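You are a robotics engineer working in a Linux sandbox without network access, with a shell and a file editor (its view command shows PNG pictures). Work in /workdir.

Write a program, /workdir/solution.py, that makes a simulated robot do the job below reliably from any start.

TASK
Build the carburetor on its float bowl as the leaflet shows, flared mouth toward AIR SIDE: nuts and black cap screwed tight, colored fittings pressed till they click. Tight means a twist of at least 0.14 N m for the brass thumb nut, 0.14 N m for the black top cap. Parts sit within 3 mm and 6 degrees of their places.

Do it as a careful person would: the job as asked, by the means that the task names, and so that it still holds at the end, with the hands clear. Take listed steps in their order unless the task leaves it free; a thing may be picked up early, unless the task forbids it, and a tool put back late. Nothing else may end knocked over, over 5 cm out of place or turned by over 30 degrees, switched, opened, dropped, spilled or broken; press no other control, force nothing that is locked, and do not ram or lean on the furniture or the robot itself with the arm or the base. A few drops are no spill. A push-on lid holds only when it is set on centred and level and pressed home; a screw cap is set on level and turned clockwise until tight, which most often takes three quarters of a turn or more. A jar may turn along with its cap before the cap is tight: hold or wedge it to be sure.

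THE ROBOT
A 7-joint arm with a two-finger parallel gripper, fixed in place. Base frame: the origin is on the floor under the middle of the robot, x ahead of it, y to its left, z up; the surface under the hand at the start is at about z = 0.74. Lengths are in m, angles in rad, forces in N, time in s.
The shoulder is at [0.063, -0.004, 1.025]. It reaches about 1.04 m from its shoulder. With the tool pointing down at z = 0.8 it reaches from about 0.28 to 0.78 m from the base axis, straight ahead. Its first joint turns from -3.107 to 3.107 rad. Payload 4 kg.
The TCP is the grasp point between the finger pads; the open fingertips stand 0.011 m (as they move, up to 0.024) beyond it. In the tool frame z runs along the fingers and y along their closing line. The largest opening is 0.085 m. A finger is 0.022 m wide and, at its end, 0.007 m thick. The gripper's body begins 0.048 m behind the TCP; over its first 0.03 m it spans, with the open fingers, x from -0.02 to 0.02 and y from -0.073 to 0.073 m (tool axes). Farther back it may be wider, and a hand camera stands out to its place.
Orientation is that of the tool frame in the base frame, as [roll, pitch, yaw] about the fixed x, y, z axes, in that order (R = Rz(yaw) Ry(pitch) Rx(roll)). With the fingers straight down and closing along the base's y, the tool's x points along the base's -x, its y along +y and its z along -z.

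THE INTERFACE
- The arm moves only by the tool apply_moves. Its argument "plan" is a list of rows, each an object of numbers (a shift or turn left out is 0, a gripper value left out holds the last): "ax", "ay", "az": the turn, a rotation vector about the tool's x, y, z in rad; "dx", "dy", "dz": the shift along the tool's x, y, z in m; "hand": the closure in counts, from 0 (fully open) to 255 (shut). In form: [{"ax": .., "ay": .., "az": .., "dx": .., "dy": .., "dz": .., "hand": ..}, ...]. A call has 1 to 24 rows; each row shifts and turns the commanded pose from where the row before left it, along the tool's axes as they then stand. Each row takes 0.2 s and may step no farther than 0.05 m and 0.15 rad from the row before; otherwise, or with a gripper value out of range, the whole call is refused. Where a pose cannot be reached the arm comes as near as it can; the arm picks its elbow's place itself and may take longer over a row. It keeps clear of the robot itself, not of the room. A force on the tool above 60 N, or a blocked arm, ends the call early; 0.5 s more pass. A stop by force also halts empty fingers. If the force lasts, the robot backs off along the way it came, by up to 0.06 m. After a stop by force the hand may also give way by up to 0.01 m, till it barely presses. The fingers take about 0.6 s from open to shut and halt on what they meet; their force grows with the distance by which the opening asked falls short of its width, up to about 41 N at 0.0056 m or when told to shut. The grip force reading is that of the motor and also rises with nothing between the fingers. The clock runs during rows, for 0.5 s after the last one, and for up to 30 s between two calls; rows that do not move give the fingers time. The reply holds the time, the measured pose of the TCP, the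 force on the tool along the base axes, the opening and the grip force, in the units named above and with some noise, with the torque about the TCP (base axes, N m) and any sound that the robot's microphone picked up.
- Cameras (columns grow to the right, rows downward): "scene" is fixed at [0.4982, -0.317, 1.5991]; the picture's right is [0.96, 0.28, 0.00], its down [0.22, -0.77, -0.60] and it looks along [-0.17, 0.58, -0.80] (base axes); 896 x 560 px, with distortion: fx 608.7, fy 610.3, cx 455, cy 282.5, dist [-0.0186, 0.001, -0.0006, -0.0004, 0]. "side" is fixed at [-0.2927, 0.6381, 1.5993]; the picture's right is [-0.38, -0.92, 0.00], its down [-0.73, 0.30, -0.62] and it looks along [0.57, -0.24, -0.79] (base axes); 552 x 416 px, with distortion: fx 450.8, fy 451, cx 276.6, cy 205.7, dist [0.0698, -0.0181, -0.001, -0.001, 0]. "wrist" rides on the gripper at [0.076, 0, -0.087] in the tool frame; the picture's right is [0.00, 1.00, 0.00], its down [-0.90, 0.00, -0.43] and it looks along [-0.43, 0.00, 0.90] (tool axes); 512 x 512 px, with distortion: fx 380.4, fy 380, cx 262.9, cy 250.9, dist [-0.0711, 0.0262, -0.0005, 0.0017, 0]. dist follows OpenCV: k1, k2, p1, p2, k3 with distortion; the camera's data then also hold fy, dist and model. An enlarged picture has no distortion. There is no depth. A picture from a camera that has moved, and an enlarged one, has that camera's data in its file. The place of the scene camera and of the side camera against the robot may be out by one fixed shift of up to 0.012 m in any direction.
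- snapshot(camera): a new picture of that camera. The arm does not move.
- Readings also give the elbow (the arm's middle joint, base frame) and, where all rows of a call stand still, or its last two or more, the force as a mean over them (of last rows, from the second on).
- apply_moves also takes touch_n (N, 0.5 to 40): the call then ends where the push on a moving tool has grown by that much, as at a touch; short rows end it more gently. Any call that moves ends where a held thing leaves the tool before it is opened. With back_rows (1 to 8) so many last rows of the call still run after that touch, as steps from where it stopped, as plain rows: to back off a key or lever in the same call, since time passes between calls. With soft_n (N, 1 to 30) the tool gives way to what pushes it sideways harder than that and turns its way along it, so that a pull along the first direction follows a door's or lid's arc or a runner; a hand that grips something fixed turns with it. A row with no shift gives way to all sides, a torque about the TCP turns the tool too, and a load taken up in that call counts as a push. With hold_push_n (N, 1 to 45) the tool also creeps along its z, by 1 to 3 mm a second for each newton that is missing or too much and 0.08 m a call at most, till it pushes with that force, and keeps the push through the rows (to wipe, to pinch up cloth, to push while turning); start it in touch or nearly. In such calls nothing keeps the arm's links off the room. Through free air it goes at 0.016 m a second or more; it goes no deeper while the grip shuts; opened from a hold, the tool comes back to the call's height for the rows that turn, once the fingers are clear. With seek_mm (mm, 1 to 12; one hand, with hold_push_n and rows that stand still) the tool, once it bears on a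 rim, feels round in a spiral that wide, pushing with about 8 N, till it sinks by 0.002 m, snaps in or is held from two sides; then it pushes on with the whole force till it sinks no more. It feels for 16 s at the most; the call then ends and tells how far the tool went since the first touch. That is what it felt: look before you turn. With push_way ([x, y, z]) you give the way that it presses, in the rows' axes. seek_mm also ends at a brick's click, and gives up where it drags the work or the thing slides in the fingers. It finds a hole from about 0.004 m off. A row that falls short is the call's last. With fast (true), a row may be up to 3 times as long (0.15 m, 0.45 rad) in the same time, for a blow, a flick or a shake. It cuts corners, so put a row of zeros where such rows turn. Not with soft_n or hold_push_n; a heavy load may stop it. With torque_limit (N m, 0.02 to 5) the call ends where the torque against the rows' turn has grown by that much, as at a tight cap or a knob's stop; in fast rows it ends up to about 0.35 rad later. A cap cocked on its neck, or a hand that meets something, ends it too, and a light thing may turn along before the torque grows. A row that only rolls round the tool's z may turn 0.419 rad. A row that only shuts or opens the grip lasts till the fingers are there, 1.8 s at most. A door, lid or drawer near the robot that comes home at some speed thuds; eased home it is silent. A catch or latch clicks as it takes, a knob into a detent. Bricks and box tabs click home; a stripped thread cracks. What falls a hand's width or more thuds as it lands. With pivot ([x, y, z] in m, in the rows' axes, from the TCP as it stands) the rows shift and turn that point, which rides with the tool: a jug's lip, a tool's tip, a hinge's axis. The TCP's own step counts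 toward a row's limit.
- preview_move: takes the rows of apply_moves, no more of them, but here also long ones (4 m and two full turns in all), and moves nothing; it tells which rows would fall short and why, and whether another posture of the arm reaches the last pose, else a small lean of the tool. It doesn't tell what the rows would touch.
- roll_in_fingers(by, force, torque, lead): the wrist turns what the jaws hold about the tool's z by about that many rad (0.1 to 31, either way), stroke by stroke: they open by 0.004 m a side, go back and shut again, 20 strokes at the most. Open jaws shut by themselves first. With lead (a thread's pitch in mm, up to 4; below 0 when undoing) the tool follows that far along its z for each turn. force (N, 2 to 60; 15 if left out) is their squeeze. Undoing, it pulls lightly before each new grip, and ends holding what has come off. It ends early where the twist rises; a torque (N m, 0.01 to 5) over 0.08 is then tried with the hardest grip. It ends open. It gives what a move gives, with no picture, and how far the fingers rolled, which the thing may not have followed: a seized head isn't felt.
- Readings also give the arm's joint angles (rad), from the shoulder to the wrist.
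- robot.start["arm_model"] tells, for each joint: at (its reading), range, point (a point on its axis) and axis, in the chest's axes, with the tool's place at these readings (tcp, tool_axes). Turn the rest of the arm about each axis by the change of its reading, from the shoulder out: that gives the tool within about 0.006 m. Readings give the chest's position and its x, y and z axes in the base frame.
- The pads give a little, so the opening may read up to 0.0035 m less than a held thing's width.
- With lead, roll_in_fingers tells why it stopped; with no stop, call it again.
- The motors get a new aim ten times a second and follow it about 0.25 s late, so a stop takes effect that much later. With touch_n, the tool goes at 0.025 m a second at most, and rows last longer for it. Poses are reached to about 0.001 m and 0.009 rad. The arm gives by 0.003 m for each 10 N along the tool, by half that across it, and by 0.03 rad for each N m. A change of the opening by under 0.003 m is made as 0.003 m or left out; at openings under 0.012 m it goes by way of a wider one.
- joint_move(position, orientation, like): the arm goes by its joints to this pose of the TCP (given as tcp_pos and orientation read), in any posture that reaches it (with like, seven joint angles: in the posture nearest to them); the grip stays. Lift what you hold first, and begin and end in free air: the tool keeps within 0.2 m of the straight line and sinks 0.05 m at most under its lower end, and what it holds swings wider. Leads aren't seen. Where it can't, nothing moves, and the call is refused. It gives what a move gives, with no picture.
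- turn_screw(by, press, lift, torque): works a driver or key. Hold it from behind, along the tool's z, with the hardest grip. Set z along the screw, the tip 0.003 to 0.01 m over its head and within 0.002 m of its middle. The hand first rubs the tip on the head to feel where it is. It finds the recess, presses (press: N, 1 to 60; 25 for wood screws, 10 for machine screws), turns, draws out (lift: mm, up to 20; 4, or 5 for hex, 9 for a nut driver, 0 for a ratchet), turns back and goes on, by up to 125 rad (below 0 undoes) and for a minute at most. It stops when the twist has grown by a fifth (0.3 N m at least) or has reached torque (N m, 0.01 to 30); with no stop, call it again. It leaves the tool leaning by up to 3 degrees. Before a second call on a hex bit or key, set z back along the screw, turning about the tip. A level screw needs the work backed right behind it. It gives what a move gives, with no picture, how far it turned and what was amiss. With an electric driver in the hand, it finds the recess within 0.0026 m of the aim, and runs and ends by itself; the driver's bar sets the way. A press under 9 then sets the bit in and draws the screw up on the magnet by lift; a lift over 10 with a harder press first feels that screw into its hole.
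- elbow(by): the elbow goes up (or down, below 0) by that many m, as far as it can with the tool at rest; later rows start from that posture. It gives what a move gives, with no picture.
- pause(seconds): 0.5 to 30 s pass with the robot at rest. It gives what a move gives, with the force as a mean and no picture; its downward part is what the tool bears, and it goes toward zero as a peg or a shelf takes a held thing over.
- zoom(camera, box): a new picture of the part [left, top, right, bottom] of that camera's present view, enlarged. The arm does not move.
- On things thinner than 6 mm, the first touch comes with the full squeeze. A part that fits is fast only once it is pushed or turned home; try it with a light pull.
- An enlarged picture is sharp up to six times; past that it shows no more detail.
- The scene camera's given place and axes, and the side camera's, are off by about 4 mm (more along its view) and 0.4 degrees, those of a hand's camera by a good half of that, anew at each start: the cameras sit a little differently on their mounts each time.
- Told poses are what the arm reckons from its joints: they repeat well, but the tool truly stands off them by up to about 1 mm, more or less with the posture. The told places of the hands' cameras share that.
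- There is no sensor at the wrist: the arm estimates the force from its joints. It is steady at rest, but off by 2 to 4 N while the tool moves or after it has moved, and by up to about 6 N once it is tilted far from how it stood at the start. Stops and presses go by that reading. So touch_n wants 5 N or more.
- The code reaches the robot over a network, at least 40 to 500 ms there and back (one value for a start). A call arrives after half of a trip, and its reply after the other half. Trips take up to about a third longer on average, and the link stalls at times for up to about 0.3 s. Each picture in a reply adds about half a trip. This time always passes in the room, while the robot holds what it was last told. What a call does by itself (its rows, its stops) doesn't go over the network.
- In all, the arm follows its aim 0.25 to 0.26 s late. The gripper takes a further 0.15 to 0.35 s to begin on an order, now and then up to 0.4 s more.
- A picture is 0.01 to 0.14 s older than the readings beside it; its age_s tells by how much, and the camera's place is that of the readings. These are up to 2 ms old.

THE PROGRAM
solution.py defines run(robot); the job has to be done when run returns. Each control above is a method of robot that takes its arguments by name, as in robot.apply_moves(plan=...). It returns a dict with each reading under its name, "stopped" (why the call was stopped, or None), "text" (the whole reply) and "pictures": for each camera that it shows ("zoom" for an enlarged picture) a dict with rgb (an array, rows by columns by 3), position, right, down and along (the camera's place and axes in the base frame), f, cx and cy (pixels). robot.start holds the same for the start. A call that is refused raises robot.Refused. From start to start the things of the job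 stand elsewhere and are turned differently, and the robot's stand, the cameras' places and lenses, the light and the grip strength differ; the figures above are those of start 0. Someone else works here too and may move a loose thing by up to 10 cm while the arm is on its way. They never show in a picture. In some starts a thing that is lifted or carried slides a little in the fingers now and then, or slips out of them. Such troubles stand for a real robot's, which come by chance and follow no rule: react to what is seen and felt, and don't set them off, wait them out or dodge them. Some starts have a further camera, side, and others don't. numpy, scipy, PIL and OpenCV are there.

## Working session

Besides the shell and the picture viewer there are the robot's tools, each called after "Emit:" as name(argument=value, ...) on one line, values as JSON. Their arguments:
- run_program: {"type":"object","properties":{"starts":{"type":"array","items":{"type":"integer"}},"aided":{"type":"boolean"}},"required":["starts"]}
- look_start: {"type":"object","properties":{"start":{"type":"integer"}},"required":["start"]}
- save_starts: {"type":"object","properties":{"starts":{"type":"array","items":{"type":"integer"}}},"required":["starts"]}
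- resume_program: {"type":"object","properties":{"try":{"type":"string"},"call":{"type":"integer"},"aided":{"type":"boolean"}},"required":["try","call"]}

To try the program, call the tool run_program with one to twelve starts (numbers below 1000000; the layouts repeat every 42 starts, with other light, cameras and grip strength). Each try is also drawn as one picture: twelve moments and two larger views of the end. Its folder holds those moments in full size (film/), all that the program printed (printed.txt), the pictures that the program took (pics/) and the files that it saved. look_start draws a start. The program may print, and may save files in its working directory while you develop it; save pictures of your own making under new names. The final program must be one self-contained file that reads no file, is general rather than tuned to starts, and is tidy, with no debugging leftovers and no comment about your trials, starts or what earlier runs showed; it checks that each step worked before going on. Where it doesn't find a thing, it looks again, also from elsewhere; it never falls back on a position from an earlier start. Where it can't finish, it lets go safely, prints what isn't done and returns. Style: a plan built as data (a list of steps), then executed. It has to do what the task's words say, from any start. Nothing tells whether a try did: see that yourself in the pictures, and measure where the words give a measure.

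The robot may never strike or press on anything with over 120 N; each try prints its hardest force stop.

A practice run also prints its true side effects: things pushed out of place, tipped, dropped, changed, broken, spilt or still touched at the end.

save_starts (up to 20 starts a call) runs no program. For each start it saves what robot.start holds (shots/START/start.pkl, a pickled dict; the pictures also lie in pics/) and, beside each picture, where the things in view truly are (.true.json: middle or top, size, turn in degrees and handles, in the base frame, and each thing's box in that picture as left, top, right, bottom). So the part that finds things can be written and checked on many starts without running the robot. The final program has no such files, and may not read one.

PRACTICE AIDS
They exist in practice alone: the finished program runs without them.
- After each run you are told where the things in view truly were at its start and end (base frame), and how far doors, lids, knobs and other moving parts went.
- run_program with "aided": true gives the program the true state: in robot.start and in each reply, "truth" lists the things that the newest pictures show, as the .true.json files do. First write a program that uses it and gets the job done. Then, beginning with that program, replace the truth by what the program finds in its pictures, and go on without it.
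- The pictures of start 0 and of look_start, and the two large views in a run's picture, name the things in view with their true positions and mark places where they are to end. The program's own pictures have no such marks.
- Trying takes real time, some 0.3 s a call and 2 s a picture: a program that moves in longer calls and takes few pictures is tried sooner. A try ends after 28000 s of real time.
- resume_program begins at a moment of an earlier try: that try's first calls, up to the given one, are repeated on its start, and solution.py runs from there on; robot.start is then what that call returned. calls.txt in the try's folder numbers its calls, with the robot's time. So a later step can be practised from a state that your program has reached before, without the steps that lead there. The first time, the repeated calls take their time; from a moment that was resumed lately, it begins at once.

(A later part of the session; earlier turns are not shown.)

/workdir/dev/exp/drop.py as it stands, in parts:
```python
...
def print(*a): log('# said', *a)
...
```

Emit:
run_program(starts=[220,221,222,223,224,225,226,227,228,229,230,231])

```text
start 220: the program ran to its end; ended at 1906 s after 1032 calls; force stops 0; side effects: none; picture: runs/066_start220/film.png
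truly, at the start (base frame, m): black float middle [0.399, 0.254, 0.752], turned -120.0 degrees; black float middle [0.273, 0.427, 0.752], turned -100.0 degrees; green bowl gasket middle [0.141, 0.467, 0.755], turned -45.0 degrees; carburetor body middle [0.379, 0.453, 0.779], turned 138.0 degrees; throttle slide middle [0.57, 0.144, 0.769], turned 122.0 degrees; brass jet needle middle [0.623, 0.227, 0.778], turned -45.0 degrees; slide spring middle [0.709, 0.039, 0.752], turned 170.0 degrees; brass thumb nut middle [0.148, 0.618, 0.751], turned 144.0 degrees; brass thumb nut middle [0.45, 0.524, 0.751], turned 110.0 degrees; black top cap middle [0.449, 0.076, 0.758], turned 7.0 degrees; red cable boot middle [0.574, -0.001, 0.748], turned 94.0 degrees; blue choke plunger middle [0.346, 0.317, 0.748], turned -126.0 degrees; yellow vent cap middle [0.707, 0.141, 0.773], turned -45.0 degrees; white fuel inlet middle [0.75, 0.099, 0.779], turned -45.0 degrees
truly, at the end (base frame, m): black float middle [0.517, 0.331, 0.776], turned -44.0 degrees; black float middle [0.495, 0.355, 0.776], turned -47.0 degrees; green bowl gasket middle [0.506, 0.343, 0.793], turned 135.0 degrees; carburetor body middle [0.504, 0.341, 0.834], turned -45.0 degrees; throttle slide middle [0.506, 0.343, 0.836], turned 149.0 degrees; brass jet needle middle [0.506, 0.343, 0.838], turned -15.0 degrees; slide spring middle [0.506, 0.343, 0.872], turned -145.0 degrees; brass thumb nut middle [0.46, 0.388, 0.815], turned -91.0 degrees; brass thumb nut middle [0.551, 0.298, 0.815], turned -74.0 degrees; black top cap middle [0.506, 0.343, 0.882], turned -179.0 degrees; red cable boot middle [0.506, 0.343, 0.903], turned -66.0 degrees; blue choke plunger middle [0.531, 0.368, 0.859], turned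 -67.0 degrees; yellow vent cap middle [0.479, 0.316, 0.859], turned -16.0 degrees; white fuel inlet middle [0.511, 0.309, 0.848], turned 46.0 degrees
Done: first float on its pin
Done: second float on its pin
Done: gasket over the studs
Done: body over the studs
Done: first thumb nut
Done: second thumb nut
Done: white inlet in the side boss
Done: blue choke in the rear boss
Done: yellow vent in the front boss
slide in the tower: the throttle slide slipped out of the fingers
Done: slide in the tower
Done: needle in the slide
Done: spring in the slide
black cap on the tower: the black top cap slipped out of the fingers
Done: black cap on the tower
Done: red boot on the cap

start 221: the program ran to its end; ended at 2006 s after 991 calls; force stops 0; side effects: none; picture: runs/066_start221/film.png
truly, at the start (base frame, m): black float middle [0.179, 0.424, 0.752], turned 55.0 degrees; black float middle [0.074, 0.729, 0.752], turned -152.0 degrees; green bowl gasket middle [0.106, 0.573, 0.755], turned -45.0 degrees; carburetor body middle [0.288, 0.481, 0.779], turned 34.0 degrees; throttle slide middle [0.426, 0.266, 0.769], turned -12.0 degrees; brass jet needle middle [0.588, 0.333, 0.778], turned -45.0 degrees; slide spring middle [0.36, 0.218, 0.752], turned -155.0 degrees; brass thumb nut middle [0.237, 0.613, 0.751], turned 31.0 degrees; brass thumb nut middle [0.205, 0.719, 0.751], turned -1.0 degrees; black top cap middle [0.474, 0.138, 0.758], turned -41.0 degrees; red cable boot middle [0.373, 0.401, 0.748], turned 10.0 degrees; blue choke plunger middle [0.777, 0.249, 0.748], turned -23.0 degrees; yellow vent cap middle [0.672, 0.248, 0.773], turned -45.0 degrees; white fuel inlet middle [0.714, 0.205, 0.779], turned -45.0 degrees
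truly, at the end (base frame, m): black float middle [0.482, 0.438, 0.776], turned -45.0 degrees; black float middle [0.458, 0.461, 0.776], turned 135.0 degrees; green bowl gasket middle [0.471, 0.449, 0.793], turned -45.0 degrees; carburetor body middle [0.469, 0.448, 0.834], turned -45.0 degrees; throttle slide middle [0.47, 0.45, 0.836], turned 5.0 degrees; brass jet needle middle [0.47, 0.449, 0.838], turned -37.0 degrees; slide spring middle [0.47, 0.449, 0.872], turned -142.0 degrees; brass thumb nut middle [0.425, 0.494, 0.815], turned -90.0 degrees; brass thumb nut middle [0.515, 0.404, 0.815], turned -77.0 degrees; black top cap middle [0.47, 0.449, 0.882], turned 142.0 degrees; red cable boot middle [0.47, 0.449, 0.903], turned 144.0 degrees; blue choke plunger middle [0.496, 0.475, 0.859], turned -35.0 degrees; yellow vent cap middle [0.443, 0.422, 0.859], turned -44.0 degrees; white fuel inlet middle [0.476, 0.415, 0.848], turned 45.0 degrees
Done: first float on its pin
Done: second float on its pin
Done: gasket over the studs
Done: body over the studs
Done: first thumb nut
Done: second thumb nut
Done: white inlet in the side boss
Done: blue choke in the rear boss
Done: yellow vent in the front boss
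Done: slide in the tower
Done: needle in the slide
Done: spring in the slide
Done: black cap on the tower
Done: red boot on the cap

start 222: the program ran to its end; ended at 3006 s after 1327 calls; force stops 0; side effects: none; picture: runs/066_start222/film.png
truly, at the start (base frame, m): black float middle [0.314, 0.279, 0.752], turned -18.0 degrees; black float middle [0.276, 0.357, 0.752], turned 87.0 degrees; green bowl gasket middle [0.177, 0.431, 0.755], turned -45.0 degrees; carburetor body middle [0.383, 0.473, 0.779], turned -136.0 degrees; throttle slide middle [0.514, 0.077, 0.769], turned 93.0 degrees; brass jet needle middle [0.659, 0.191, 0.778], turned -45.0 degrees; slide spring middle [0.683, 0.103, 0.752], turned -142.0 degrees; brass thumb nut middle [0.439, 0.405, 0.751], turned -88.0 degrees; brass thumb nut middle [0.448, 0.262, 0.751], turned -112.0 degrees; black top cap middle [0.588, 0.018, 0.758], turned -41.0 degrees; red cable boot middle [0.601, 0.373, 0.748], turned 169.0 degrees; blue choke plunger middle [0.836, -0.011, 0.748], turned -24.0 degrees; yellow vent cap middle [0.742, 0.106, 0.773], turned -45.0 degrees; white fuel inlet middle [0.785, 0.064, 0.779], turned -45.0 degrees
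truly, at the end (base frame, m): black float middle [0.529, 0.319, 0.776], turned -46.0 degrees; black float middle [0.551, 0.296, 0.776], turned 135.0 degrees; green bowl gasket middle [0.541, 0.308, 0.793], turned 135.0 degrees; carburetor body middle [0.54, 0.306, 0.834], turned -45.0 degrees; throttle slide middle [0.542, 0.308, 0.836], turned -5.0 degrees; brass jet needle middle [0.659, 0.191, 0.778], turned -45.0 degrees; slide spring middle [0.683, 0.103, 0.752], turned -142.0 degrees; brass thumb nut middle [0.496, 0.353, 0.815], turned -92.0 degrees; brass thumb nut middle [0.586, 0.262, 0.815], turned -108.0 degrees; black top cap middle [0.588, 0.018, 0.758], turned -41.0 degrees; red cable boot middle [0.601, 0.373, 0.748], turned 169.0 degrees; blue choke plunger middle [0.567, 0.333, 0.859], turned -146.0 degrees; yellow vent cap middle [0.514, 0.281, 0.859], turned 16.0 degrees; white fuel inlet middle [0.547, 0.274, 0.848], turned 90.0 degrees
Done: first float on its pin
Done: second float on its pin
Done: gasket over the studs
Done: body over the studs
Done: first thumb nut
Done: second thumb nut
Done: white inlet in the side boss
Done: blue choke in the rear boss
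Done: yellow vent in the front boss
slide in the tower: the throttle slide slipped out of the fingers
slide in the tower: the throttle slide does not sit in its place
Stopped: the throttle slide was not found. Not done: slide in the tower; needle in the slide; spring in the slide; black cap on the tower; red boot on the cap.

start 223: the program ran to its end; ended at 1946 s after 1056 calls; force stops 0; side effects: none; picture: runs/066_start223/film.png
truly, at the start (base frame, m): black float middle [0.509, 0.146, 0.752], turned 115.0 degrees; black float middle [0.34, 0.605, 0.752], turned 121.0 degrees; green bowl gasket middle [0.141, 0.467, 0.755], turned -45.0 degrees; carburetor body middle [0.385, 0.449, 0.779], turned 35.0 degrees; throttle slide middle [0.608, 0.022, 0.769], turned -73.0 degrees; brass jet needle middle [0.623, 0.227, 0.778], turned -45.0 degrees; slide spring middle [0.631, -0.084, 0.752], turned 132.0 degrees; brass thumb nut middle [0.417, 0.266, 0.751], turned 148.0 degrees; brass thumb nut middle [0.227, 0.369, 0.751], turned 28.0 degrees; black top cap middle [0.353, 0.175, 0.758], turned -3.0 degrees; red cable boot middle [0.434, 0.125, 0.748], turned 168.0 degrees; blue choke plunger middle [0.675, 0.254, 0.748], turned -95.0 degrees; yellow vent cap middle [0.707, 0.142, 0.773], turned -45.0 degrees; white fuel inlet middle [0.75, 0.099, 0.779], turned -45.0 degrees
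truly, at the end (base frame, m): black float middle [0.517, 0.331, 0.776], turned 135.0 degrees; black float middle [0.494, 0.355, 0.776], turned 134.0 degrees; green bowl gasket middle [0.506, 0.343, 0.793], turned 135.0 degrees; carburetor body middle [0.504, 0.341, 0.834], turned -45.0 degrees; throttle slide middle [0.505, 0.343, 0.836], turned -46.0 degrees; brass jet needle middle [0.505, 0.343, 0.838], turned -51.0 degrees; slide spring middle [0.506, 0.343, 0.872], turned -169.0 degrees; brass thumb nut middle [0.551, 0.298, 0.815], turned -126.0 degrees; brass thumb nut middle [0.46, 0.388, 0.815], turned -110.0 degrees; black top cap middle [0.505, 0.343, 0.882], turned 141.0 degrees; red cable boot middle [0.505, 0.343, 0.903], turned -60.0 degrees; blue choke plunger middle [0.531, 0.368, 0.859], turned -27.0 degrees; yellow vent cap middle [0.478, 0.316, 0.859], turned -15.0 degrees; white fuel inlet middle [0.511, 0.309, 0.848], turned 61.0 degrees
Done: first float on its pin
second float on its pin: the float is no longer at its place
Done: second float on its pin
Done: gasket over the studs
Done: body over the studs
Done: first thumb nut
Done: second thumb nut
Done: white inlet in the side boss
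Done: blue choke in the rear boss
Done: yellow vent in the front boss
Done: slide in the tower
Done: needle in the slide
Done: spring in the slide
Done: black cap on the tower
Done: red boot on the cap

start 224: the program ran to its end; ended at 2285 s after 1002 calls; force stops 0; side effects: none; picture: runs/066_start224/film.png
truly, at the start (base frame, m): black float middle [0.279, 0.533, 0.752], turned 29.0 degrees; black float middle [0.219, 0.46, 0.752], turned 112.0 degrees; green bowl gasket middle [0.037, 0.57, 0.755], turned -46.0 degrees; carburetor body middle [0.342, 0.288, 0.779], turned -135.0 degrees; throttle slide middle [0.532, 0.179, 0.769], turned 27.0 degrees; brass jet needle middle [0.517, 0.333, 0.778], turned -45.0 degrees; slide spring middle [0.504, 0.095, 0.752], turned -158.0 degrees; brass thumb nut middle [0.38, 0.606, 0.751], turned 44.0 degrees; brass thumb nut middle [0.139, 0.459, 0.751], turned 120.0 degrees; black top cap middle [0.442, 0.156, 0.758], turned -24.0 degrees; red cable boot middle [0.7, 0.246, 0.748], turned 18.0 degrees; blue choke plunger middle [0.633, 0.106, 0.748], turned -143.0 degrees; yellow vent cap middle [0.601, 0.248, 0.773], turned -45.0 degrees; white fuel inlet middle [0.643, 0.205, 0.779], turned -45.0 degrees
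truly, at the end (base frame, m): black float middle [0.387, 0.461, 0.776], turned -45.0 degrees; black float middle [0.411, 0.437, 0.776], turned 135.0 degrees; green bowl gasket middle [0.4, 0.449, 0.793], turned -45.0 degrees; carburetor body middle [0.398, 0.448, 0.834], turned -45.0 degrees; throttle slide middle [0.399, 0.449, 0.836], turned 70.0 degrees; brass jet needle middle [0.4, 0.45, 0.838], turned 34.0 degrees; slide spring middle [0.399, 0.449, 0.872], turned -114.0 degrees; brass thumb nut middle [0.445, 0.404, 0.815], turned -89.0 degrees; brass thumb nut middle [0.354, 0.494, 0.815], turned -85.0 degrees; black top cap middle [0.399, 0.45, 0.882], turned 164.0 degrees; red cable boot middle [0.399, 0.45, 0.903], turned -47.0 degrees; blue choke plunger middle [0.425, 0.475, 0.859], turned -36.0 degrees; yellow vent cap middle [0.372, 0.423, 0.859], turned -46.0 degrees; white fuel inlet middle [0.405, 0.416, 0.848], turned 30.0 degrees
Done: first float on its pin
Done: second float on its pin
Done: gasket over the studs
Done: body over the studs
Done: first thumb nut
Done: second thumb nut
Done: white inlet in the side boss
Done: blue choke in the rear boss
Done: yellow vent in the front boss
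Done: slide in the tower
Done: needle in the slide
Done: spring in the slide
Done: black cap on the tower
Done: red boot on the cap

start 225: the program ran to its end; ended at 2045 s after 1043 calls; force stops 0; side effects: none; picture: runs/066_start225/film.png
truly, at the start (base frame, m): black float middle [0.185, 0.378, 0.752], turned 89.0 degrees; black float middle [0.29, 0.581, 0.752], turned 124.0 degrees; green bowl gasket middle [0.106, 0.573, 0.755], turned -45.0 degrees; carburetor body middle [0.341, 0.344, 0.779], turned -155.0 degrees; throttle slide middle [0.513, 0.176, 0.769], turned -147.0 degrees; brass jet needle middle [0.588, 0.333, 0.778], turned -45.0 degrees; slide spring middle [0.782, 0.208, 0.752], turned -104.0 degrees; brass thumb nut middle [0.231, 0.703, 0.751], turned 69.0 degrees; brass thumb nut middle [0.402, 0.593, 0.751], turned 180.0 degrees; black top cap middle [0.628, 0.058, 0.758], turned 137.0 degrees; red cable boot middle [0.471, 0.298, 0.748], turned -45.0 degrees; blue choke plunger middle [0.615, 0.171, 0.748], turned -11.0 degrees; yellow vent cap middle [0.672, 0.248, 0.773], turned -45.0 degrees; white fuel inlet middle [0.714, 0.205, 0.779], turned -45.0 degrees
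truly, at the end (base frame, m): black float middle [0.458, 0.46, 0.776], turned 133.0 degrees; black float middle [0.481, 0.438, 0.776], turned 136.0 degrees; green bowl gasket middle [0.47, 0.449, 0.793], turned -45.0 degrees; carburetor body middle [0.469, 0.448, 0.834], turned -45.0 degrees; throttle slide middle [0.471, 0.45, 0.836], turned -121.0 degrees; brass jet needle middle [0.471, 0.449, 0.838], turned -41.0 degrees; slide spring middle [0.472, 0.449, 0.872], turned -79.0 degrees; brass thumb nut middle [0.425, 0.494, 0.815], turned -91.0 degrees; brass thumb nut middle [0.515, 0.404, 0.815], turned -96.0 degrees; black top cap middle [0.471, 0.449, 0.881], turned -122.0 degrees; red cable boot middle [0.471, 0.449, 0.903], turned 151.0 degrees; blue choke plunger middle [0.496, 0.474, 0.859], turned 0.0 degrees; yellow vent cap middle [0.444, 0.422, 0.859], turned -46.0 degrees; white fuel inlet middle [0.476, 0.415, 0.848], turned 29.0 degrees
first float on its pin: the float is no longer at its place
Done: first float on its pin
Done: second float on its pin
Done: gasket over the studs
Done: body over the studs
Done: first thumb nut
Done: second thumb nut
Done: white inlet in the side boss
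Done: blue choke in the rear boss
Done: yellow vent in the front boss
Done: slide in the tower
Done: needle in the slide
Done: spring in the slide
Done: black cap on the tower
Done: red boot on the cap

start 226: the program ran to its end; ended at 1713 s after 948 calls; force stops 0; side effects: none; picture: runs/066_start226/film.png
truly, at the start (base frame, m): black float middle [0.241, 0.383, 0.752], turned -55.0 degrees; black float middle [0.322, 0.295, 0.752], turned -1.0 degrees; green bowl gasket middle [0.141, 0.467, 0.755], turned -45.0 degrees; carburetor body middle [0.386, 0.418, 0.779], turned -163.0 degrees; throttle slide middle [0.588, 0.109, 0.769], turned 83.0 degrees; brass jet needle middle [0.623, 0.227, 0.778], turned -45.0 degrees; slide spring middle [0.444, 0.173, 0.752], turned -64.0 degrees; brass thumb nut middle [0.229, 0.512, 0.751], turned 138.0 degrees; brass thumb nut middle [0.223, 0.677, 0.751], turned 52.0 degrees; black top cap middle [0.722, 0.022, 0.758], turned -131.0 degrees; red cable boot middle [0.376, 0.253, 0.748], turned -109.0 degrees; blue choke plunger middle [0.472, 0.088, 0.748], turned -95.0 degrees; yellow vent cap middle [0.707, 0.141, 0.773], turned -45.0 degrees; white fuel inlet middle [0.75, 0.099, 0.779], turned -45.0 degrees
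truly, at the end (base frame, m): black float middle [0.516, 0.332, 0.776], turned -47.0 degrees; black float middle [0.494, 0.354, 0.776], turned -44.0 degrees; green bowl gasket middle [0.506, 0.343, 0.793], turned 135.0 degrees; carburetor body middle [0.504, 0.342, 0.834], turned -45.0 degrees; throttle slide middle [0.506, 0.343, 0.836], turned 98.0 degrees; brass jet needle middle [0.505, 0.344, 0.838], turned -51.0 degrees; slide spring middle [0.505, 0.343, 0.872], turned -50.0 degrees; brass thumb nut middle [0.551, 0.298, 0.815], turned -86.0 degrees; brass thumb nut middle [0.46, 0.388, 0.815], turned -73.0 degrees; black top cap middle [0.505, 0.343, 0.882], turned 12.0 degrees; red cable boot middle [0.505, 0.343, 0.903], turned -64.0 degrees; blue choke plunger middle [0.531, 0.369, 0.859], turned -82.0 degrees; yellow vent cap middle [0.479, 0.316, 0.859], turned -15.0 degrees; white fuel inlet middle [0.511, 0.309, 0.848], turned 30.0 degrees
Done: first float on its pin
Done: second float on its pin
Done: gasket over the studs
Done: body over the studs
Done: first thumb nut
Done: second thumb nut
Done: white inlet in the side boss
Done: blue choke in the rear boss
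Done: yellow vent in the front boss
Done: slide in the tower
Done: needle in the slide
Done: spring in the slide
Done: black cap on the tower
Done: red boot on the cap

start 227: the program ran to its end; ended at 2126 s after 1100 calls; force stops 0; side effects: none; picture: runs/066_start227/film.png
truly, at the start (base frame, m): black float middle [0.434, -0.02, 0.752], turned 67.0 degrees; black float middle [0.552, 0.111, 0.752], turned -10.0 degrees; green bowl gasket middle [0.38, 0.28, 0.755], turned -90.0 degrees; carburetor body middle [0.556, 0.241, 0.779], turned -120.0 degrees; throttle slide middle [0.626, -0.273, 0.769], turned -56.0 degrees; brass jet needle middle [0.551, -0.231, 0.778], turned -90.0 degrees; slide spring middle [0.363, 0.102, 0.752], turned -7.0 degrees; brass thumb nut middle [0.295, 0.322, 0.751], turned 85.0 degrees; brass thumb nut middle [0.505, 0.397, 0.751], turned -136.0 degrees; black top cap middle [0.54, -0.49, 0.758], turned 26.0 degrees; red cable boot middle [0.323, -0.079, 0.748], turned -149.0 degrees; blue choke plunger middle [0.635, -0.38, 0.748], turned -116.0 degrees; yellow vent cap middle [0.55, -0.35, 0.773], turned -90.0 degrees; white fuel inlet middle [0.55, -0.41, 0.779], turned -90.0 degrees
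truly, at the end (base frame, m): black float middle [0.551, -0.081, 0.776], turned 92.0 degrees; black float middle [0.55, -0.049, 0.776], turned -88.0 degrees; green bowl gasket middle [0.55, -0.065, 0.793], turned 90.0 degrees; carburetor body middle [0.548, -0.066, 0.834], turned -90.0 degrees; throttle slide middle [0.55, -0.066, 0.836], turned 3.0 degrees; brass jet needle middle [0.55, -0.066, 0.838], turned -97.0 degrees; slide spring middle [0.55, -0.066, 0.872], turned -37.0 degrees; brass thumb nut middle [0.55, -0.129, 0.815], turned -139.0 degrees; brass thumb nut middle [0.55, -0.001, 0.815], turned -143.0 degrees; black top cap middle [0.55, -0.066, 0.882], turned -147.0 degrees; red cable boot middle [0.55, -0.066, 0.903], turned 111.0 degrees; blue choke plunger middle [0.586, -0.066, 0.859], turned -51.0 degrees; yellow vent cap middle [0.512, -0.066, 0.859], turned -90.0 degrees; white fuel inlet middle [0.53, -0.094, 0.848], turned 1.0 degrees
Done: first float on its pin
Done: second float on its pin
Done: gasket over the studs
Done: body over the studs
Done: first thumb nut
Done: second thumb nut
Done: white inlet in the side boss
Done: blue choke in the rear boss
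Done: yellow vent in the front boss
Done: slide in the tower
Done: needle in the slide
Done: spring in the slide
Done: black cap on the tower
Done: red boot on the cap

start 228: the program ran to its end; ended at 2233 s after 1001 calls; force stops 0; side effects: none; picture: runs/066_start228/film.png
truly, at the start (base frame, m): black float middle [0.263, 0.332, 0.752], turned -126.0 degrees; black float middle [0.186, 0.735, 0.752], turned -30.0 degrees; green bowl gasket middle [0.141, 0.537, 0.755], turned -45.0 degrees; carburetor body middle [0.378, 0.546, 0.779], turned -135.0 degrees; throttle slide middle [0.563, 0.073, 0.769], turned -51.0 degrees; brass jet needle middle [0.623, 0.298, 0.778], turned -45.0 degrees; slide spring middle [0.655, 0.173, 0.752], turned 153.0 degrees; brass thumb nut middle [0.286, 0.573, 0.751], turned -76.0 degrees; brass thumb nut middle [0.072, 0.475, 0.751], turned -48.0 degrees; black top cap middle [0.354, 0.343, 0.758], turned 72.0 degrees; red cable boot middle [0.43, 0.206, 0.748], turned -124.0 degrees; blue choke plunger middle [0.501, 0.27, 0.748], turned -87.0 degrees; yellow vent cap middle [0.707, 0.212, 0.773], turned -45.0 degrees; white fuel inlet middle [0.75, 0.17, 0.779], turned -45.0 degrees
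truly, at the end (base frame, m): black float middle [0.517, 0.403, 0.776], turned 134.0 degrees; black float middle [0.494, 0.426, 0.776], turned -47.0 degrees; green bowl gasket middle [0.506, 0.414, 0.793], turned 135.0 degrees; carburetor body middle [0.504, 0.413, 0.834], turned -45.0 degrees; throttle slide middle [0.506, 0.414, 0.836], turned -26.0 degrees; brass jet needle middle [0.506, 0.414, 0.838], turned 35.0 degrees; slide spring middle [0.506, 0.413, 0.872], turned -177.0 degrees; brass thumb nut middle [0.46, 0.459, 0.815], turned -90.0 degrees; brass thumb nut middle [0.551, 0.369, 0.815], turned -93.0 degrees; black top cap middle [0.505, 0.414, 0.881], turned 160.0 degrees; red cable boot middle [0.505, 0.414, 0.903], turned 169.0 degrees; blue choke plunger middle [0.531, 0.439, 0.859], turned -75.0 degrees; yellow vent cap middle [0.478, 0.387, 0.859], turned -45.0 degrees; white fuel inlet middle [0.511, 0.38, 0.848], turned 30.0 degrees
Done: first float on its pin
Done: second float on its pin
Done: gasket over the studs
Done: body over the studs
Done: first thumb nut
Done: second thumb nut
Done: white inlet in the side boss
Done: blue choke in the rear boss
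Done: yellow vent in the front boss
slide in the tower: the throttle slide is no longer at its place
Done: slide in the tower
Done: needle in the slide
Done: spring in the slide
Done: black cap on the tower
Done: red boot on the cap

start 229: the program ran to its end; ended at 1800 s after 998 calls; force stops 0; side effects: none; picture: runs/066_start229/film.png
truly, at the start (base frame, m): black float middle [0.443, -0.049, 0.752], turned 115.0 degrees; black float middle [0.39, 0.052, 0.752], turned -21.0 degrees; green bowl gasket middle [0.383, 0.181, 0.755], turned -87.0 degrees; carburetor body middle [0.556, 0.178, 0.779], turned -26.0 degrees; throttle slide middle [0.343, -0.367, 0.769], turned 169.0 degrees; brass jet needle middle [0.551, -0.33, 0.778], turned -90.0 degrees; slide spring middle [0.453, -0.256, 0.752], turned -159.0 degrees; brass thumb nut middle [0.578, -0.042, 0.751], turned 163.0 degrees; brass thumb nut middle [0.428, -0.159, 0.751], turned -92.0 degrees; black top cap middle [0.428, -0.338, 0.758], turned 122.0 degrees; red cable boot middle [0.398, -0.609, 0.748], turned -127.0 degrees; blue choke plunger middle [0.49, -0.444, 0.748], turned -90.0 degrees; yellow vent cap middle [0.55, -0.45, 0.773], turned -90.0 degrees; white fuel inlet middle [0.55, -0.51, 0.779], turned -90.0 degrees
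truly, at the end (base frame, m): black float middle [0.55, -0.148, 0.776], turned 90.0 degrees; black float middle [0.55, -0.182, 0.776], turned -90.0 degrees; green bowl gasket middle [0.55, -0.165, 0.793], turned 90.0 degrees; carburetor body middle [0.549, -0.165, 0.834], turned -90.0 degrees; throttle slide middle [0.551, -0.165, 0.836], turned -162.0 degrees; brass jet needle middle [0.551, -0.165, 0.838], turned -95.0 degrees; slide spring middle [0.551, -0.165, 0.872], turned -143.0 degrees; brass thumb nut middle [0.55, -0.101, 0.815], turned -141.0 degrees; brass thumb nut middle [0.55, -0.229, 0.815], turned 46.0 degrees; black top cap middle [0.551, -0.165, 0.882], turned -57.0 degrees; red cable boot middle [0.551, -0.165, 0.903], turned 57.0 degrees; blue choke plunger middle [0.587, -0.165, 0.859], turned 35.0 degrees; yellow vent cap middle [0.513, -0.165, 0.859], turned -96.0 degrees; white fuel inlet middle [0.531, -0.193, 0.848], turned 0.0 degrees
Done: first float on its pin
Done: second float on its pin
Done: gasket over the studs
Done: body over the studs
first thumb nut: the fingers did not get round the thumb nut
Done: first thumb nut
Done: second thumb nut
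Done: white inlet in the side boss
Done: blue choke in the rear boss
Done: yellow vent in the front boss
Done: slide in the tower
Done: needle in the slide
Done: spring in the slide
Done: black cap on the tower
Done: red boot on the cap

start 230: the program ran to its end; ended at 2385 s after 1139 calls; force stops 0; side effects: none; picture: runs/066_start230/film.png
truly, at the start (base frame, m): black float middle [0.541, 0.157, 0.752], turned -88.0 degrees; black float middle [0.386, 0.61, 0.752], turned -84.0 degrees; green bowl gasket middle [0.177, 0.502, 0.755], turned -45.0 degrees; carburetor body middle [0.396, 0.332, 0.779], turned 76.0 degrees; throttle slide middle [0.858, 0.127, 0.769], turned 35.0 degrees; brass jet needle middle [0.659, 0.262, 0.778], turned -45.0 degrees; slide spring middle [0.582, 0.044, 0.752], turned -124.0 degrees; brass thumb nut middle [0.258, 0.676, 0.751], turned -86.0 degrees; brass thumb nut middle [0.509, 0.53, 0.751], turned -178.0 degrees; black top cap middle [0.566, 0.239, 0.758], turned 90.0 degrees; red cable boot middle [0.479, 0.265, 0.748], turned 29.0 degrees; blue choke plunger middle [0.646, 0.048, 0.748], turned -40.0 degrees; yellow vent cap middle [0.742, 0.177, 0.773], turned -45.0 degrees; white fuel inlet middle [0.785, 0.134, 0.779], turned -45.0 degrees
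truly, at the end (base frame, m): black float middle [0.529, 0.39, 0.776], turned -45.0 degrees; black float middle [0.553, 0.367, 0.776], turned -45.0 degrees; green bowl gasket middle [0.541, 0.379, 0.793], turned 135.0 degrees; carburetor body middle [0.539, 0.377, 0.834], turned -45.0 degrees; throttle slide middle [0.541, 0.378, 0.836], turned 78.0 degrees; brass jet needle middle [0.542, 0.379, 0.838], turned -55.0 degrees; slide spring middle [0.541, 0.379, 0.872], turned -80.0 degrees; brass thumb nut middle [0.496, 0.424, 0.815], turned -57.0 degrees; brass thumb nut middle [0.586, 0.333, 0.815], turned -104.0 degrees; black top cap middle [0.541, 0.378, 0.88], turned -143.0 degrees; red cable boot middle [0.541, 0.378, 0.901], turned -56.0 degrees; blue choke plunger middle [0.566, 0.404, 0.859], turned -92.0 degrees; yellow vent cap middle [0.514, 0.352, 0.859], turned 15.0 degrees; white fuel inlet middle [0.546, 0.344, 0.848], turned -30.0 degrees
Done: first float on its pin
Done: second float on its pin
Done: gasket over the studs
Done: body over the studs
Done: first thumb nut
Done: second thumb nut
Done: white inlet in the side boss
Done: blue choke in the rear boss
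Done: yellow vent in the front boss
Done: slide in the tower
Done: needle in the slide
Done: spring in the slide
Done: black cap on the tower
Done: red boot on the cap

start 231: the program ran to its end; ended at 1959 s after 1091 calls; force stops 0; side effects: none; picture: runs/066_start231/film.png
truly, at the start (base frame, m): black float middle [0.428, -0.206, 0.752], turned 69.0 degrees; black float middle [0.571, 0.098, 0.752], turned 17.0 degrees; green bowl gasket middle [0.38, 0.28, 0.755], turned -90.0 degrees; carburetor body middle [0.389, -0.013, 0.779], turned -156.0 degrees; throttle slide middle [0.632, -0.163, 0.769], turned -64.0 degrees; brass jet needle middle [0.551, -0.231, 0.778], turned -90.0 degrees; slide spring middle [0.374, -0.282, 0.752], turned 146.0 degrees; brass thumb nut middle [0.502, 0.25, 0.751], turned 18.0 degrees; brass thumb nut middle [0.29, 0.24, 0.751], turned -31.0 degrees; black top cap middle [0.586, -0.513, 0.758], turned 52.0 degrees; red cable boot middle [0.486, -0.202, 0.748], turned 24.0 degrees; blue choke plunger middle [0.368, -0.386, 0.748], turned 76.0 degrees; yellow vent cap middle [0.55, -0.35, 0.773], turned -90.0 degrees; white fuel inlet middle [0.55, -0.41, 0.779], turned -90.0 degrees; tip-up leaflet middle [0.771, -0.305, 0.873], turned 90.0 degrees
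truly, at the end (base frame, m): black float middle [0.55, -0.049, 0.776], turned 87.0 degrees; black float middle [0.55, -0.081, 0.776], turned 90.0 degrees; green bowl gasket middle [0.55, -0.066, 0.793], turned 90.0 degrees; carburetor body middle [0.548, -0.065, 0.834], turned -90.0 degrees; throttle slide middle [0.55, -0.065, 0.836], turned 117.0 degrees; brass jet needle middle [0.55, -0.066, 0.838], turned -24.0 degrees; slide spring middle [0.549, -0.066, 0.872], turned 177.0 degrees; brass thumb nut middle [0.55, -0.129, 0.815], turned -178.0 degrees; brass thumb nut middle [0.55, -0.001, 0.815], turned -149.0 degrees; black top cap middle [0.55, -0.065, 0.882], turned -120.0 degrees; red cable boot middle [0.55, -0.065, 0.903], turned -118.0 degrees; blue choke plunger middle [0.586, -0.066, 0.859], turned -161.0 degrees; yellow vent cap middle [0.512, -0.065, 0.859], turned -104.0 degrees; white fuel inlet middle [0.529, -0.093, 0.848], turned 31.0 degrees
Done: first float on its pin
Done: second float on its pin
Done: gasket over the studs
Done: body over the studs
Done: first thumb nut
Done: second thumb nut
Done: white inlet in the side boss
Done: blue choke in the rear boss
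Done: yellow vent in the front boss
Done: slide in the tower
Done: needle in the slide
Done: spring in the slide
Done: black cap on the tower
Done: red boot on the cap
```

```bash
cd /workdir; ls runs/066_start222 runs/066_start222/pics | head -20; ls runs/066_start222/pics | wc -l; ls runs/066_start222/pics | tail -70 | tr '\n' ' '; cat dev/tower.py; cat dev/at.py; tail -n 420 runs/066_start222/calls.txt | cut -c1-150 | head -150
```

```text
runs/066_start222:
calls.txt
film
film.png
pics
printed.txt
solution.py

runs/066_start222/pics:
000_scene.json
000_scene.png
000_side.json
000_side.png
000_wrist.json
000_wrist.png
004_wrist.json
004_wrist.png
006_wrist.json
006_wrist.png
009_wrist.json
674
886_zoom.json 886_zoom.png 889_zoom.json 889_zoom.png 892_zoom.json 892_zoom.png 896_zoom.json 896_zoom.png 900_zoom.json 900_zoom.png 902_zoom.json 902_zoom.png 914_zoom.json 914_zoom.png 916_zoom.json 916_zoom.png 918_zoom.json 918_zoom.png 922_zoom.json 922_zoom.png 925_zoom.json 925_zoom.png 929_zoom.json 929_zoom.png 935_zoom.json 935_zoom.png 937_zoom.json 937_zoom.png 939_zoom.json 939_zoom.png 941_zoom.json 941_zoom.png 943_zoom.json 943_zoom.png 945_zoom.json 945_zoom.png 947_zoom.json 947_zoom.png 949_zoom.json 949_zoom.png 953_zoom.json 953_zoom.png 956_zoom.json 956_zoom.png 958_zoom.json 958_zoom.png 960_zoom.json 960_zoom.png 964_zoom.json 964_zoom.png 968_zoom.json 968_zoom.png 972_zoom.json 972_zoom.png 976_zoom.json 976_zoom.png 980_zoom.json 980_zoom.png 983_zoom.json 983_zoom.png 987_zoom.json 987_zoom.png 991_zoom.json 991_zoom.png 995_zoom.json 995_zoom.png 997_zoom.json 997_zoom.png 999_wrist.json 999_wrist.png "tower.py RUNDIR x y : the wrist pictures that look at the tower from close by, late in the run"
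import sys, glob, json, numpy as np, cv2
run, x, y = sys.argv[1], float(sys.argv[2]), float(sys.argv[3])
P = np.array([x, y, 0.875]); out = []
for f in sorted(glob.glob(run + '/pics/*zoom*.png'), key=lambda f: int(f.split('/')[-1].split('_')[0])):
    j = json.load(open(f[:-4] + '.json')); d = P - j['position']
    u, v, w = d @ j['right'], d @ j['down'], d @ j['along']
    im = cv2.imread(f); px, py = j['f'] * u / w + j['cx'], j['f'] * v / w + j['cy']
    if 0 < w < .3 and .2 * im.shape[1] < px < .8 * im.shape[1] and .1 * im.shape[0] < py < .9 * im.shape[0]:
        r = int(j['f'] * .035 / w); c = cv2.getRectSubPix(im, (2 * r, 2 * r), (px, py)); c = cv2.resize(c, (200, 200), interpolation=cv2.INTER_AREA)
        cv2.putText(c, f.split('/')[-1][:4], (3, 14), 0, .5, (0, 255, 255), 1); out.append(c)
out = out[-int(sys.argv[5]):][:int(sys.argv[6])]
cv2.imwrite(sys.argv[4], np.hstack(out))
"at.py RUNDIR x y z out [from] [n] [radius]: crops of the program's pictures round a point"
import sys, glob, json, numpy as np, cv2
run, P, dst = sys.argv[1], np.array(sys.argv[2:5], float), sys.argv[5]
first, n, rad = int(sys.argv[6]), int(sys.argv[7]), float(sys.argv[8]); out = []
for f in sorted(glob.glob(run + '/pics/*.png'), key=lambda f: int(f.split('/')[-1].split('_')[0])):
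    if int(f.split('/')[-1].split('_')[0]) < first or 'zoom' not in f: continue
    j = json.load(open(f[:-4] + '.json')); d = P - j['position']
    u, v, w = d @ j['right'], d @ j['down'], d @ j['along']
    im = cv2.imread(f); px, py = j['f'] * u / w + j['cx'], j['f'] * v / w + j['cy']
    if 0 < w and .03 * im.shape[1] < px < .97 * im.shape[1] and .03 * im.shape[0] < py < .97 * im.shape[0]:
        r = int(j['f'] * rad / w); c = cv2.getRectSubPix(im, (2 * r, 2 * r), (px, py)); c = cv2.resize(c, (260, 260), interpolation=cv2.INTER_AREA)
        cv2.putText(c, f.split('/')[-1][:4] + ' %.2f' % w, (3, 14), 0, .5, (0, 255, 255), 1); out.append(c)
print(len(out)); out = out[:n]
out += [0 * out[0]] * (-len(out) % 5)
cv2.imwrite(dst, np.vstack([np.hstack(out[k:k + 5]) for k in range(0, len(out), 5)]))
898 1780.0 s joint_move
899 1780.2 s zoom
900 1785.1 s joint_move
901 1785.3 s zoom
902 1793.0 s joint_move
903 1795.9 s joint_move
904 1799.1 s joint_move
905 1799.3 s zoom
906 1802.2 s joint_move
907 1812.6 s joint_move
908 1815.4 s joint_move
909 1815.6 s zoom
910 1819.2 s joint_move
911 1832.0 s joint_move
912 1835.4 s joint_move
913 1835.6 s zoom
914 1838.7 s joint_move
915 1847.5 s joint_move
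916 1850.6 s joint_move
917 1850.8 s zoom
918 1854.3 s joint_move
919 1860.1 s joint_move
920 1863.4 s joint_move
921 1863.6 s zoom
922 1870.2 s joint_move
923 1870.4 s zoom
924 1873.5 s joint_move
925 1881.1 s joint_move
926 1883.9 s joint_move
927 1884.1 s zoom
928 1888.4 s joint_move
929 1894.8 s joint_move
930 1897.4 s joint_move
931 1897.6 s zoom
932 1900.7 s joint_move
933 1908.5 s joint_move
934 1911.0 s joint_move
935 1911.2 s zoom
936 1922.7 s joint_move
937 1922.9 s zoom
938 1933.5 s joint_move
939 1933.7 s snapshot
940 1936.2 s joint_move
941 1936.5 s snapshot
942 1939.6 s joint_move
943 1939.9 s snapshot
944 1942.0 s joint_move
945 1942.2 s snapshot
946 1945.4 s joint_move
947 1945.7 s snapshot
948 1948.3 s joint_move
949 1948.5 s snapshot
950 1950.8 s joint_move
951 1951.0 s snapshot
952 1955.2 s apply_moves
953 1955.4 s snapshot
954 1958.0 s joint_move
955 1958.2 s snapshot
956 1967.1 s joint_move
957 1967.4 s zoom
958 1976.3 s joint_move
959 1976.5 s zoom
960 1979.5 s joint_move
961 1979.8 s zoom
962 1989.6 s joint_move
963 1989.9 s zoom
964 1995.0 s joint_move
965 1995.3 s zoom
966 2003.8 s apply_moves
967 2015.9 s joint_move
968 2016.1 s zoom
969 2017.5 s apply_moves
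970 2020.8 s apply_moves
971 2021.0 s zoom
972 2022.4 s apply_moves
973 2023.6 s apply_moves
974 2025.5 s apply_moves
975 2025.8 s zoom
976 2027.8 s joint_move
977 2033.2 s joint_move
978 2034.7 s joint_move
979 2034.9 s zoom
980 2036.4 s apply_moves
981 2036.6 s zoom
982 2037.8 s apply_moves
983 2039.4 s apply_moves
984 2041.2 s apply_moves
985 2043.1 s apply_moves
986 2044.6 s joint_move
987 2047.9 s joint_move
988 2048.1 s zoom
989 2057.1 s joint_move
990 2057.3 s zoom
991 2059.5 s joint_move
992 2059.7 s zoom
993 2068.7 s joint_move
994 2068.9 s zoom
995 2073.5 s joint_move
996 2073.7 s zoom
997 2079.3 s apply_moves
998 2080.7 s joint_move
999 2081.0 s zoom
1000 2088.4 s joint_move
1001 2088.6 s zoom
1002 2091.6 s joint_move
1003 2091.8 s zoom
1004 2101.1 s joint_move
1005 2101.3 s zoom
1006 2103.2 s joint_move
1007 2103.4 s zoom
1008 2112.3 s joint_move
1009 2112.5 s zoom
1010 2117.4 s joint_move
1011 2117.6 s zoom
1012 2123.5 s joint_move
1013 2123.7 s zoom
1014 2133.0 s joint_move
1015 2133.2 s zoom
1016 2135.7 s joint_move
1017 2136.1 s zoom
1018 2145.4 s joint_move
1019 2145.7 s zoom
1020 2150.3 s joint_move
1021 2150.5 s zoom
1022 2157.2 s joint_move
1023 2157.4 s zoom
1024 2166.5 s joint_move
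1025 2166.8 s zoom
1026 2169.4 s joint_move
1027 2169.6 s zoom
1028 2178.8 s joint_move
1029 2179.1 s zoom
1030 2183.7 s joint_move
1031 2183.9 s zoom
1032 2190.0 s apply_moves
1033 2192.2 s joint_move
1034 2192.5 s zoom
1035 2193.7 s apply_moves
1036 2197.1 s apply_moves
1037 2197.3 s zoom
1038 2199.0 s apply_moves
1039 2200.1 s apply_moves
1040 2202.1 s apply_moves
1041 2202.2 s zoom
1042 2204.2 s joint_move
1043 2206.2 s joint_move
1044 2207.2 s joint_move
1045 2207.4 s zoom
1046 2208.8 s apply_moves
1047 2209.1 s zoom
```

View /workdir/runs/066_start222/film.png

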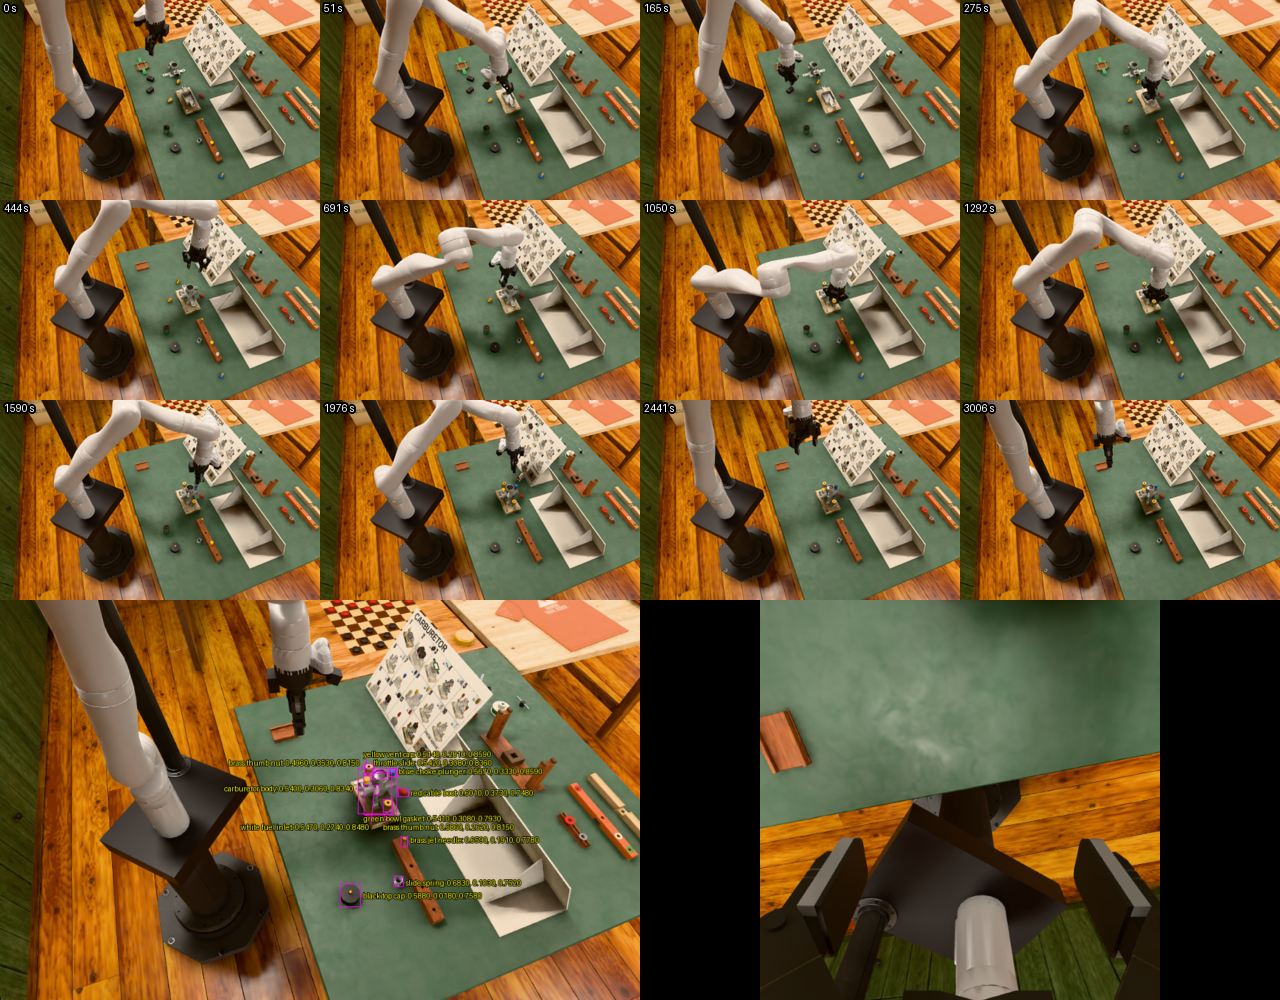

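```bash
cd /workdir; python3 - <<'E'
import glob, cv2, numpy as np
fs=sorted(glob.glob('runs/066_start222/pics/*zoom.png'), key=lambda f:int(f.split('/')[-1].split('_')[0]))
fs=[f for f in fs if 850<=int(f.split('/')[-1].split('_')[0])<=1125]
print([f.split('/')[-1][:4] for f in fs])
out=[]
for f in fs:
    c=cv2.resize(cv2.imread(f),(160,160),interpolation=cv2.INTER_AREA); cv2.putText(c,f.split('/')[-1][:4],(3,14),0,.5,(0,255,255),1); out.append(c)
out+=[0*out[0]]*(-len(out)%10)
cv2.imwrite('dev/a.png',np.vstack([np.hstack(out[k:k+10]) for k in range(0,len(out),10)]))
E
```

```text
['851_', '854_', '857_', '861_', '864_', '866_', '881_', '884_', '886_', '889_', '892_', '896_', '900_', '902_', '914_', '916_', '918_', '922_', '925_', '929_', '935_', '937_', '939_', '941_', '943_', '945_', '947_', '949_', '953_', '956_', '958_', '960_', '964_', '968_', '972_', '976_', '980_', '983_', '987_', '991_', '995_', '997_', '1018', '1021', '1023', '1025', '1027', '1030', '1033', '1037', '1041', '1043', '1050', '1052', '1054', '1056', '1058', '1062', '1064', '1066', '1068', '1070', '1072', '1074', '1076', '1078', '1080', '1082', '1084', '1086', '1088', '1090', '1092', '1094', '1098', '1101', '1105', '1109', '1111', '1117', '1118', '1120', '1122', '1124']
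```

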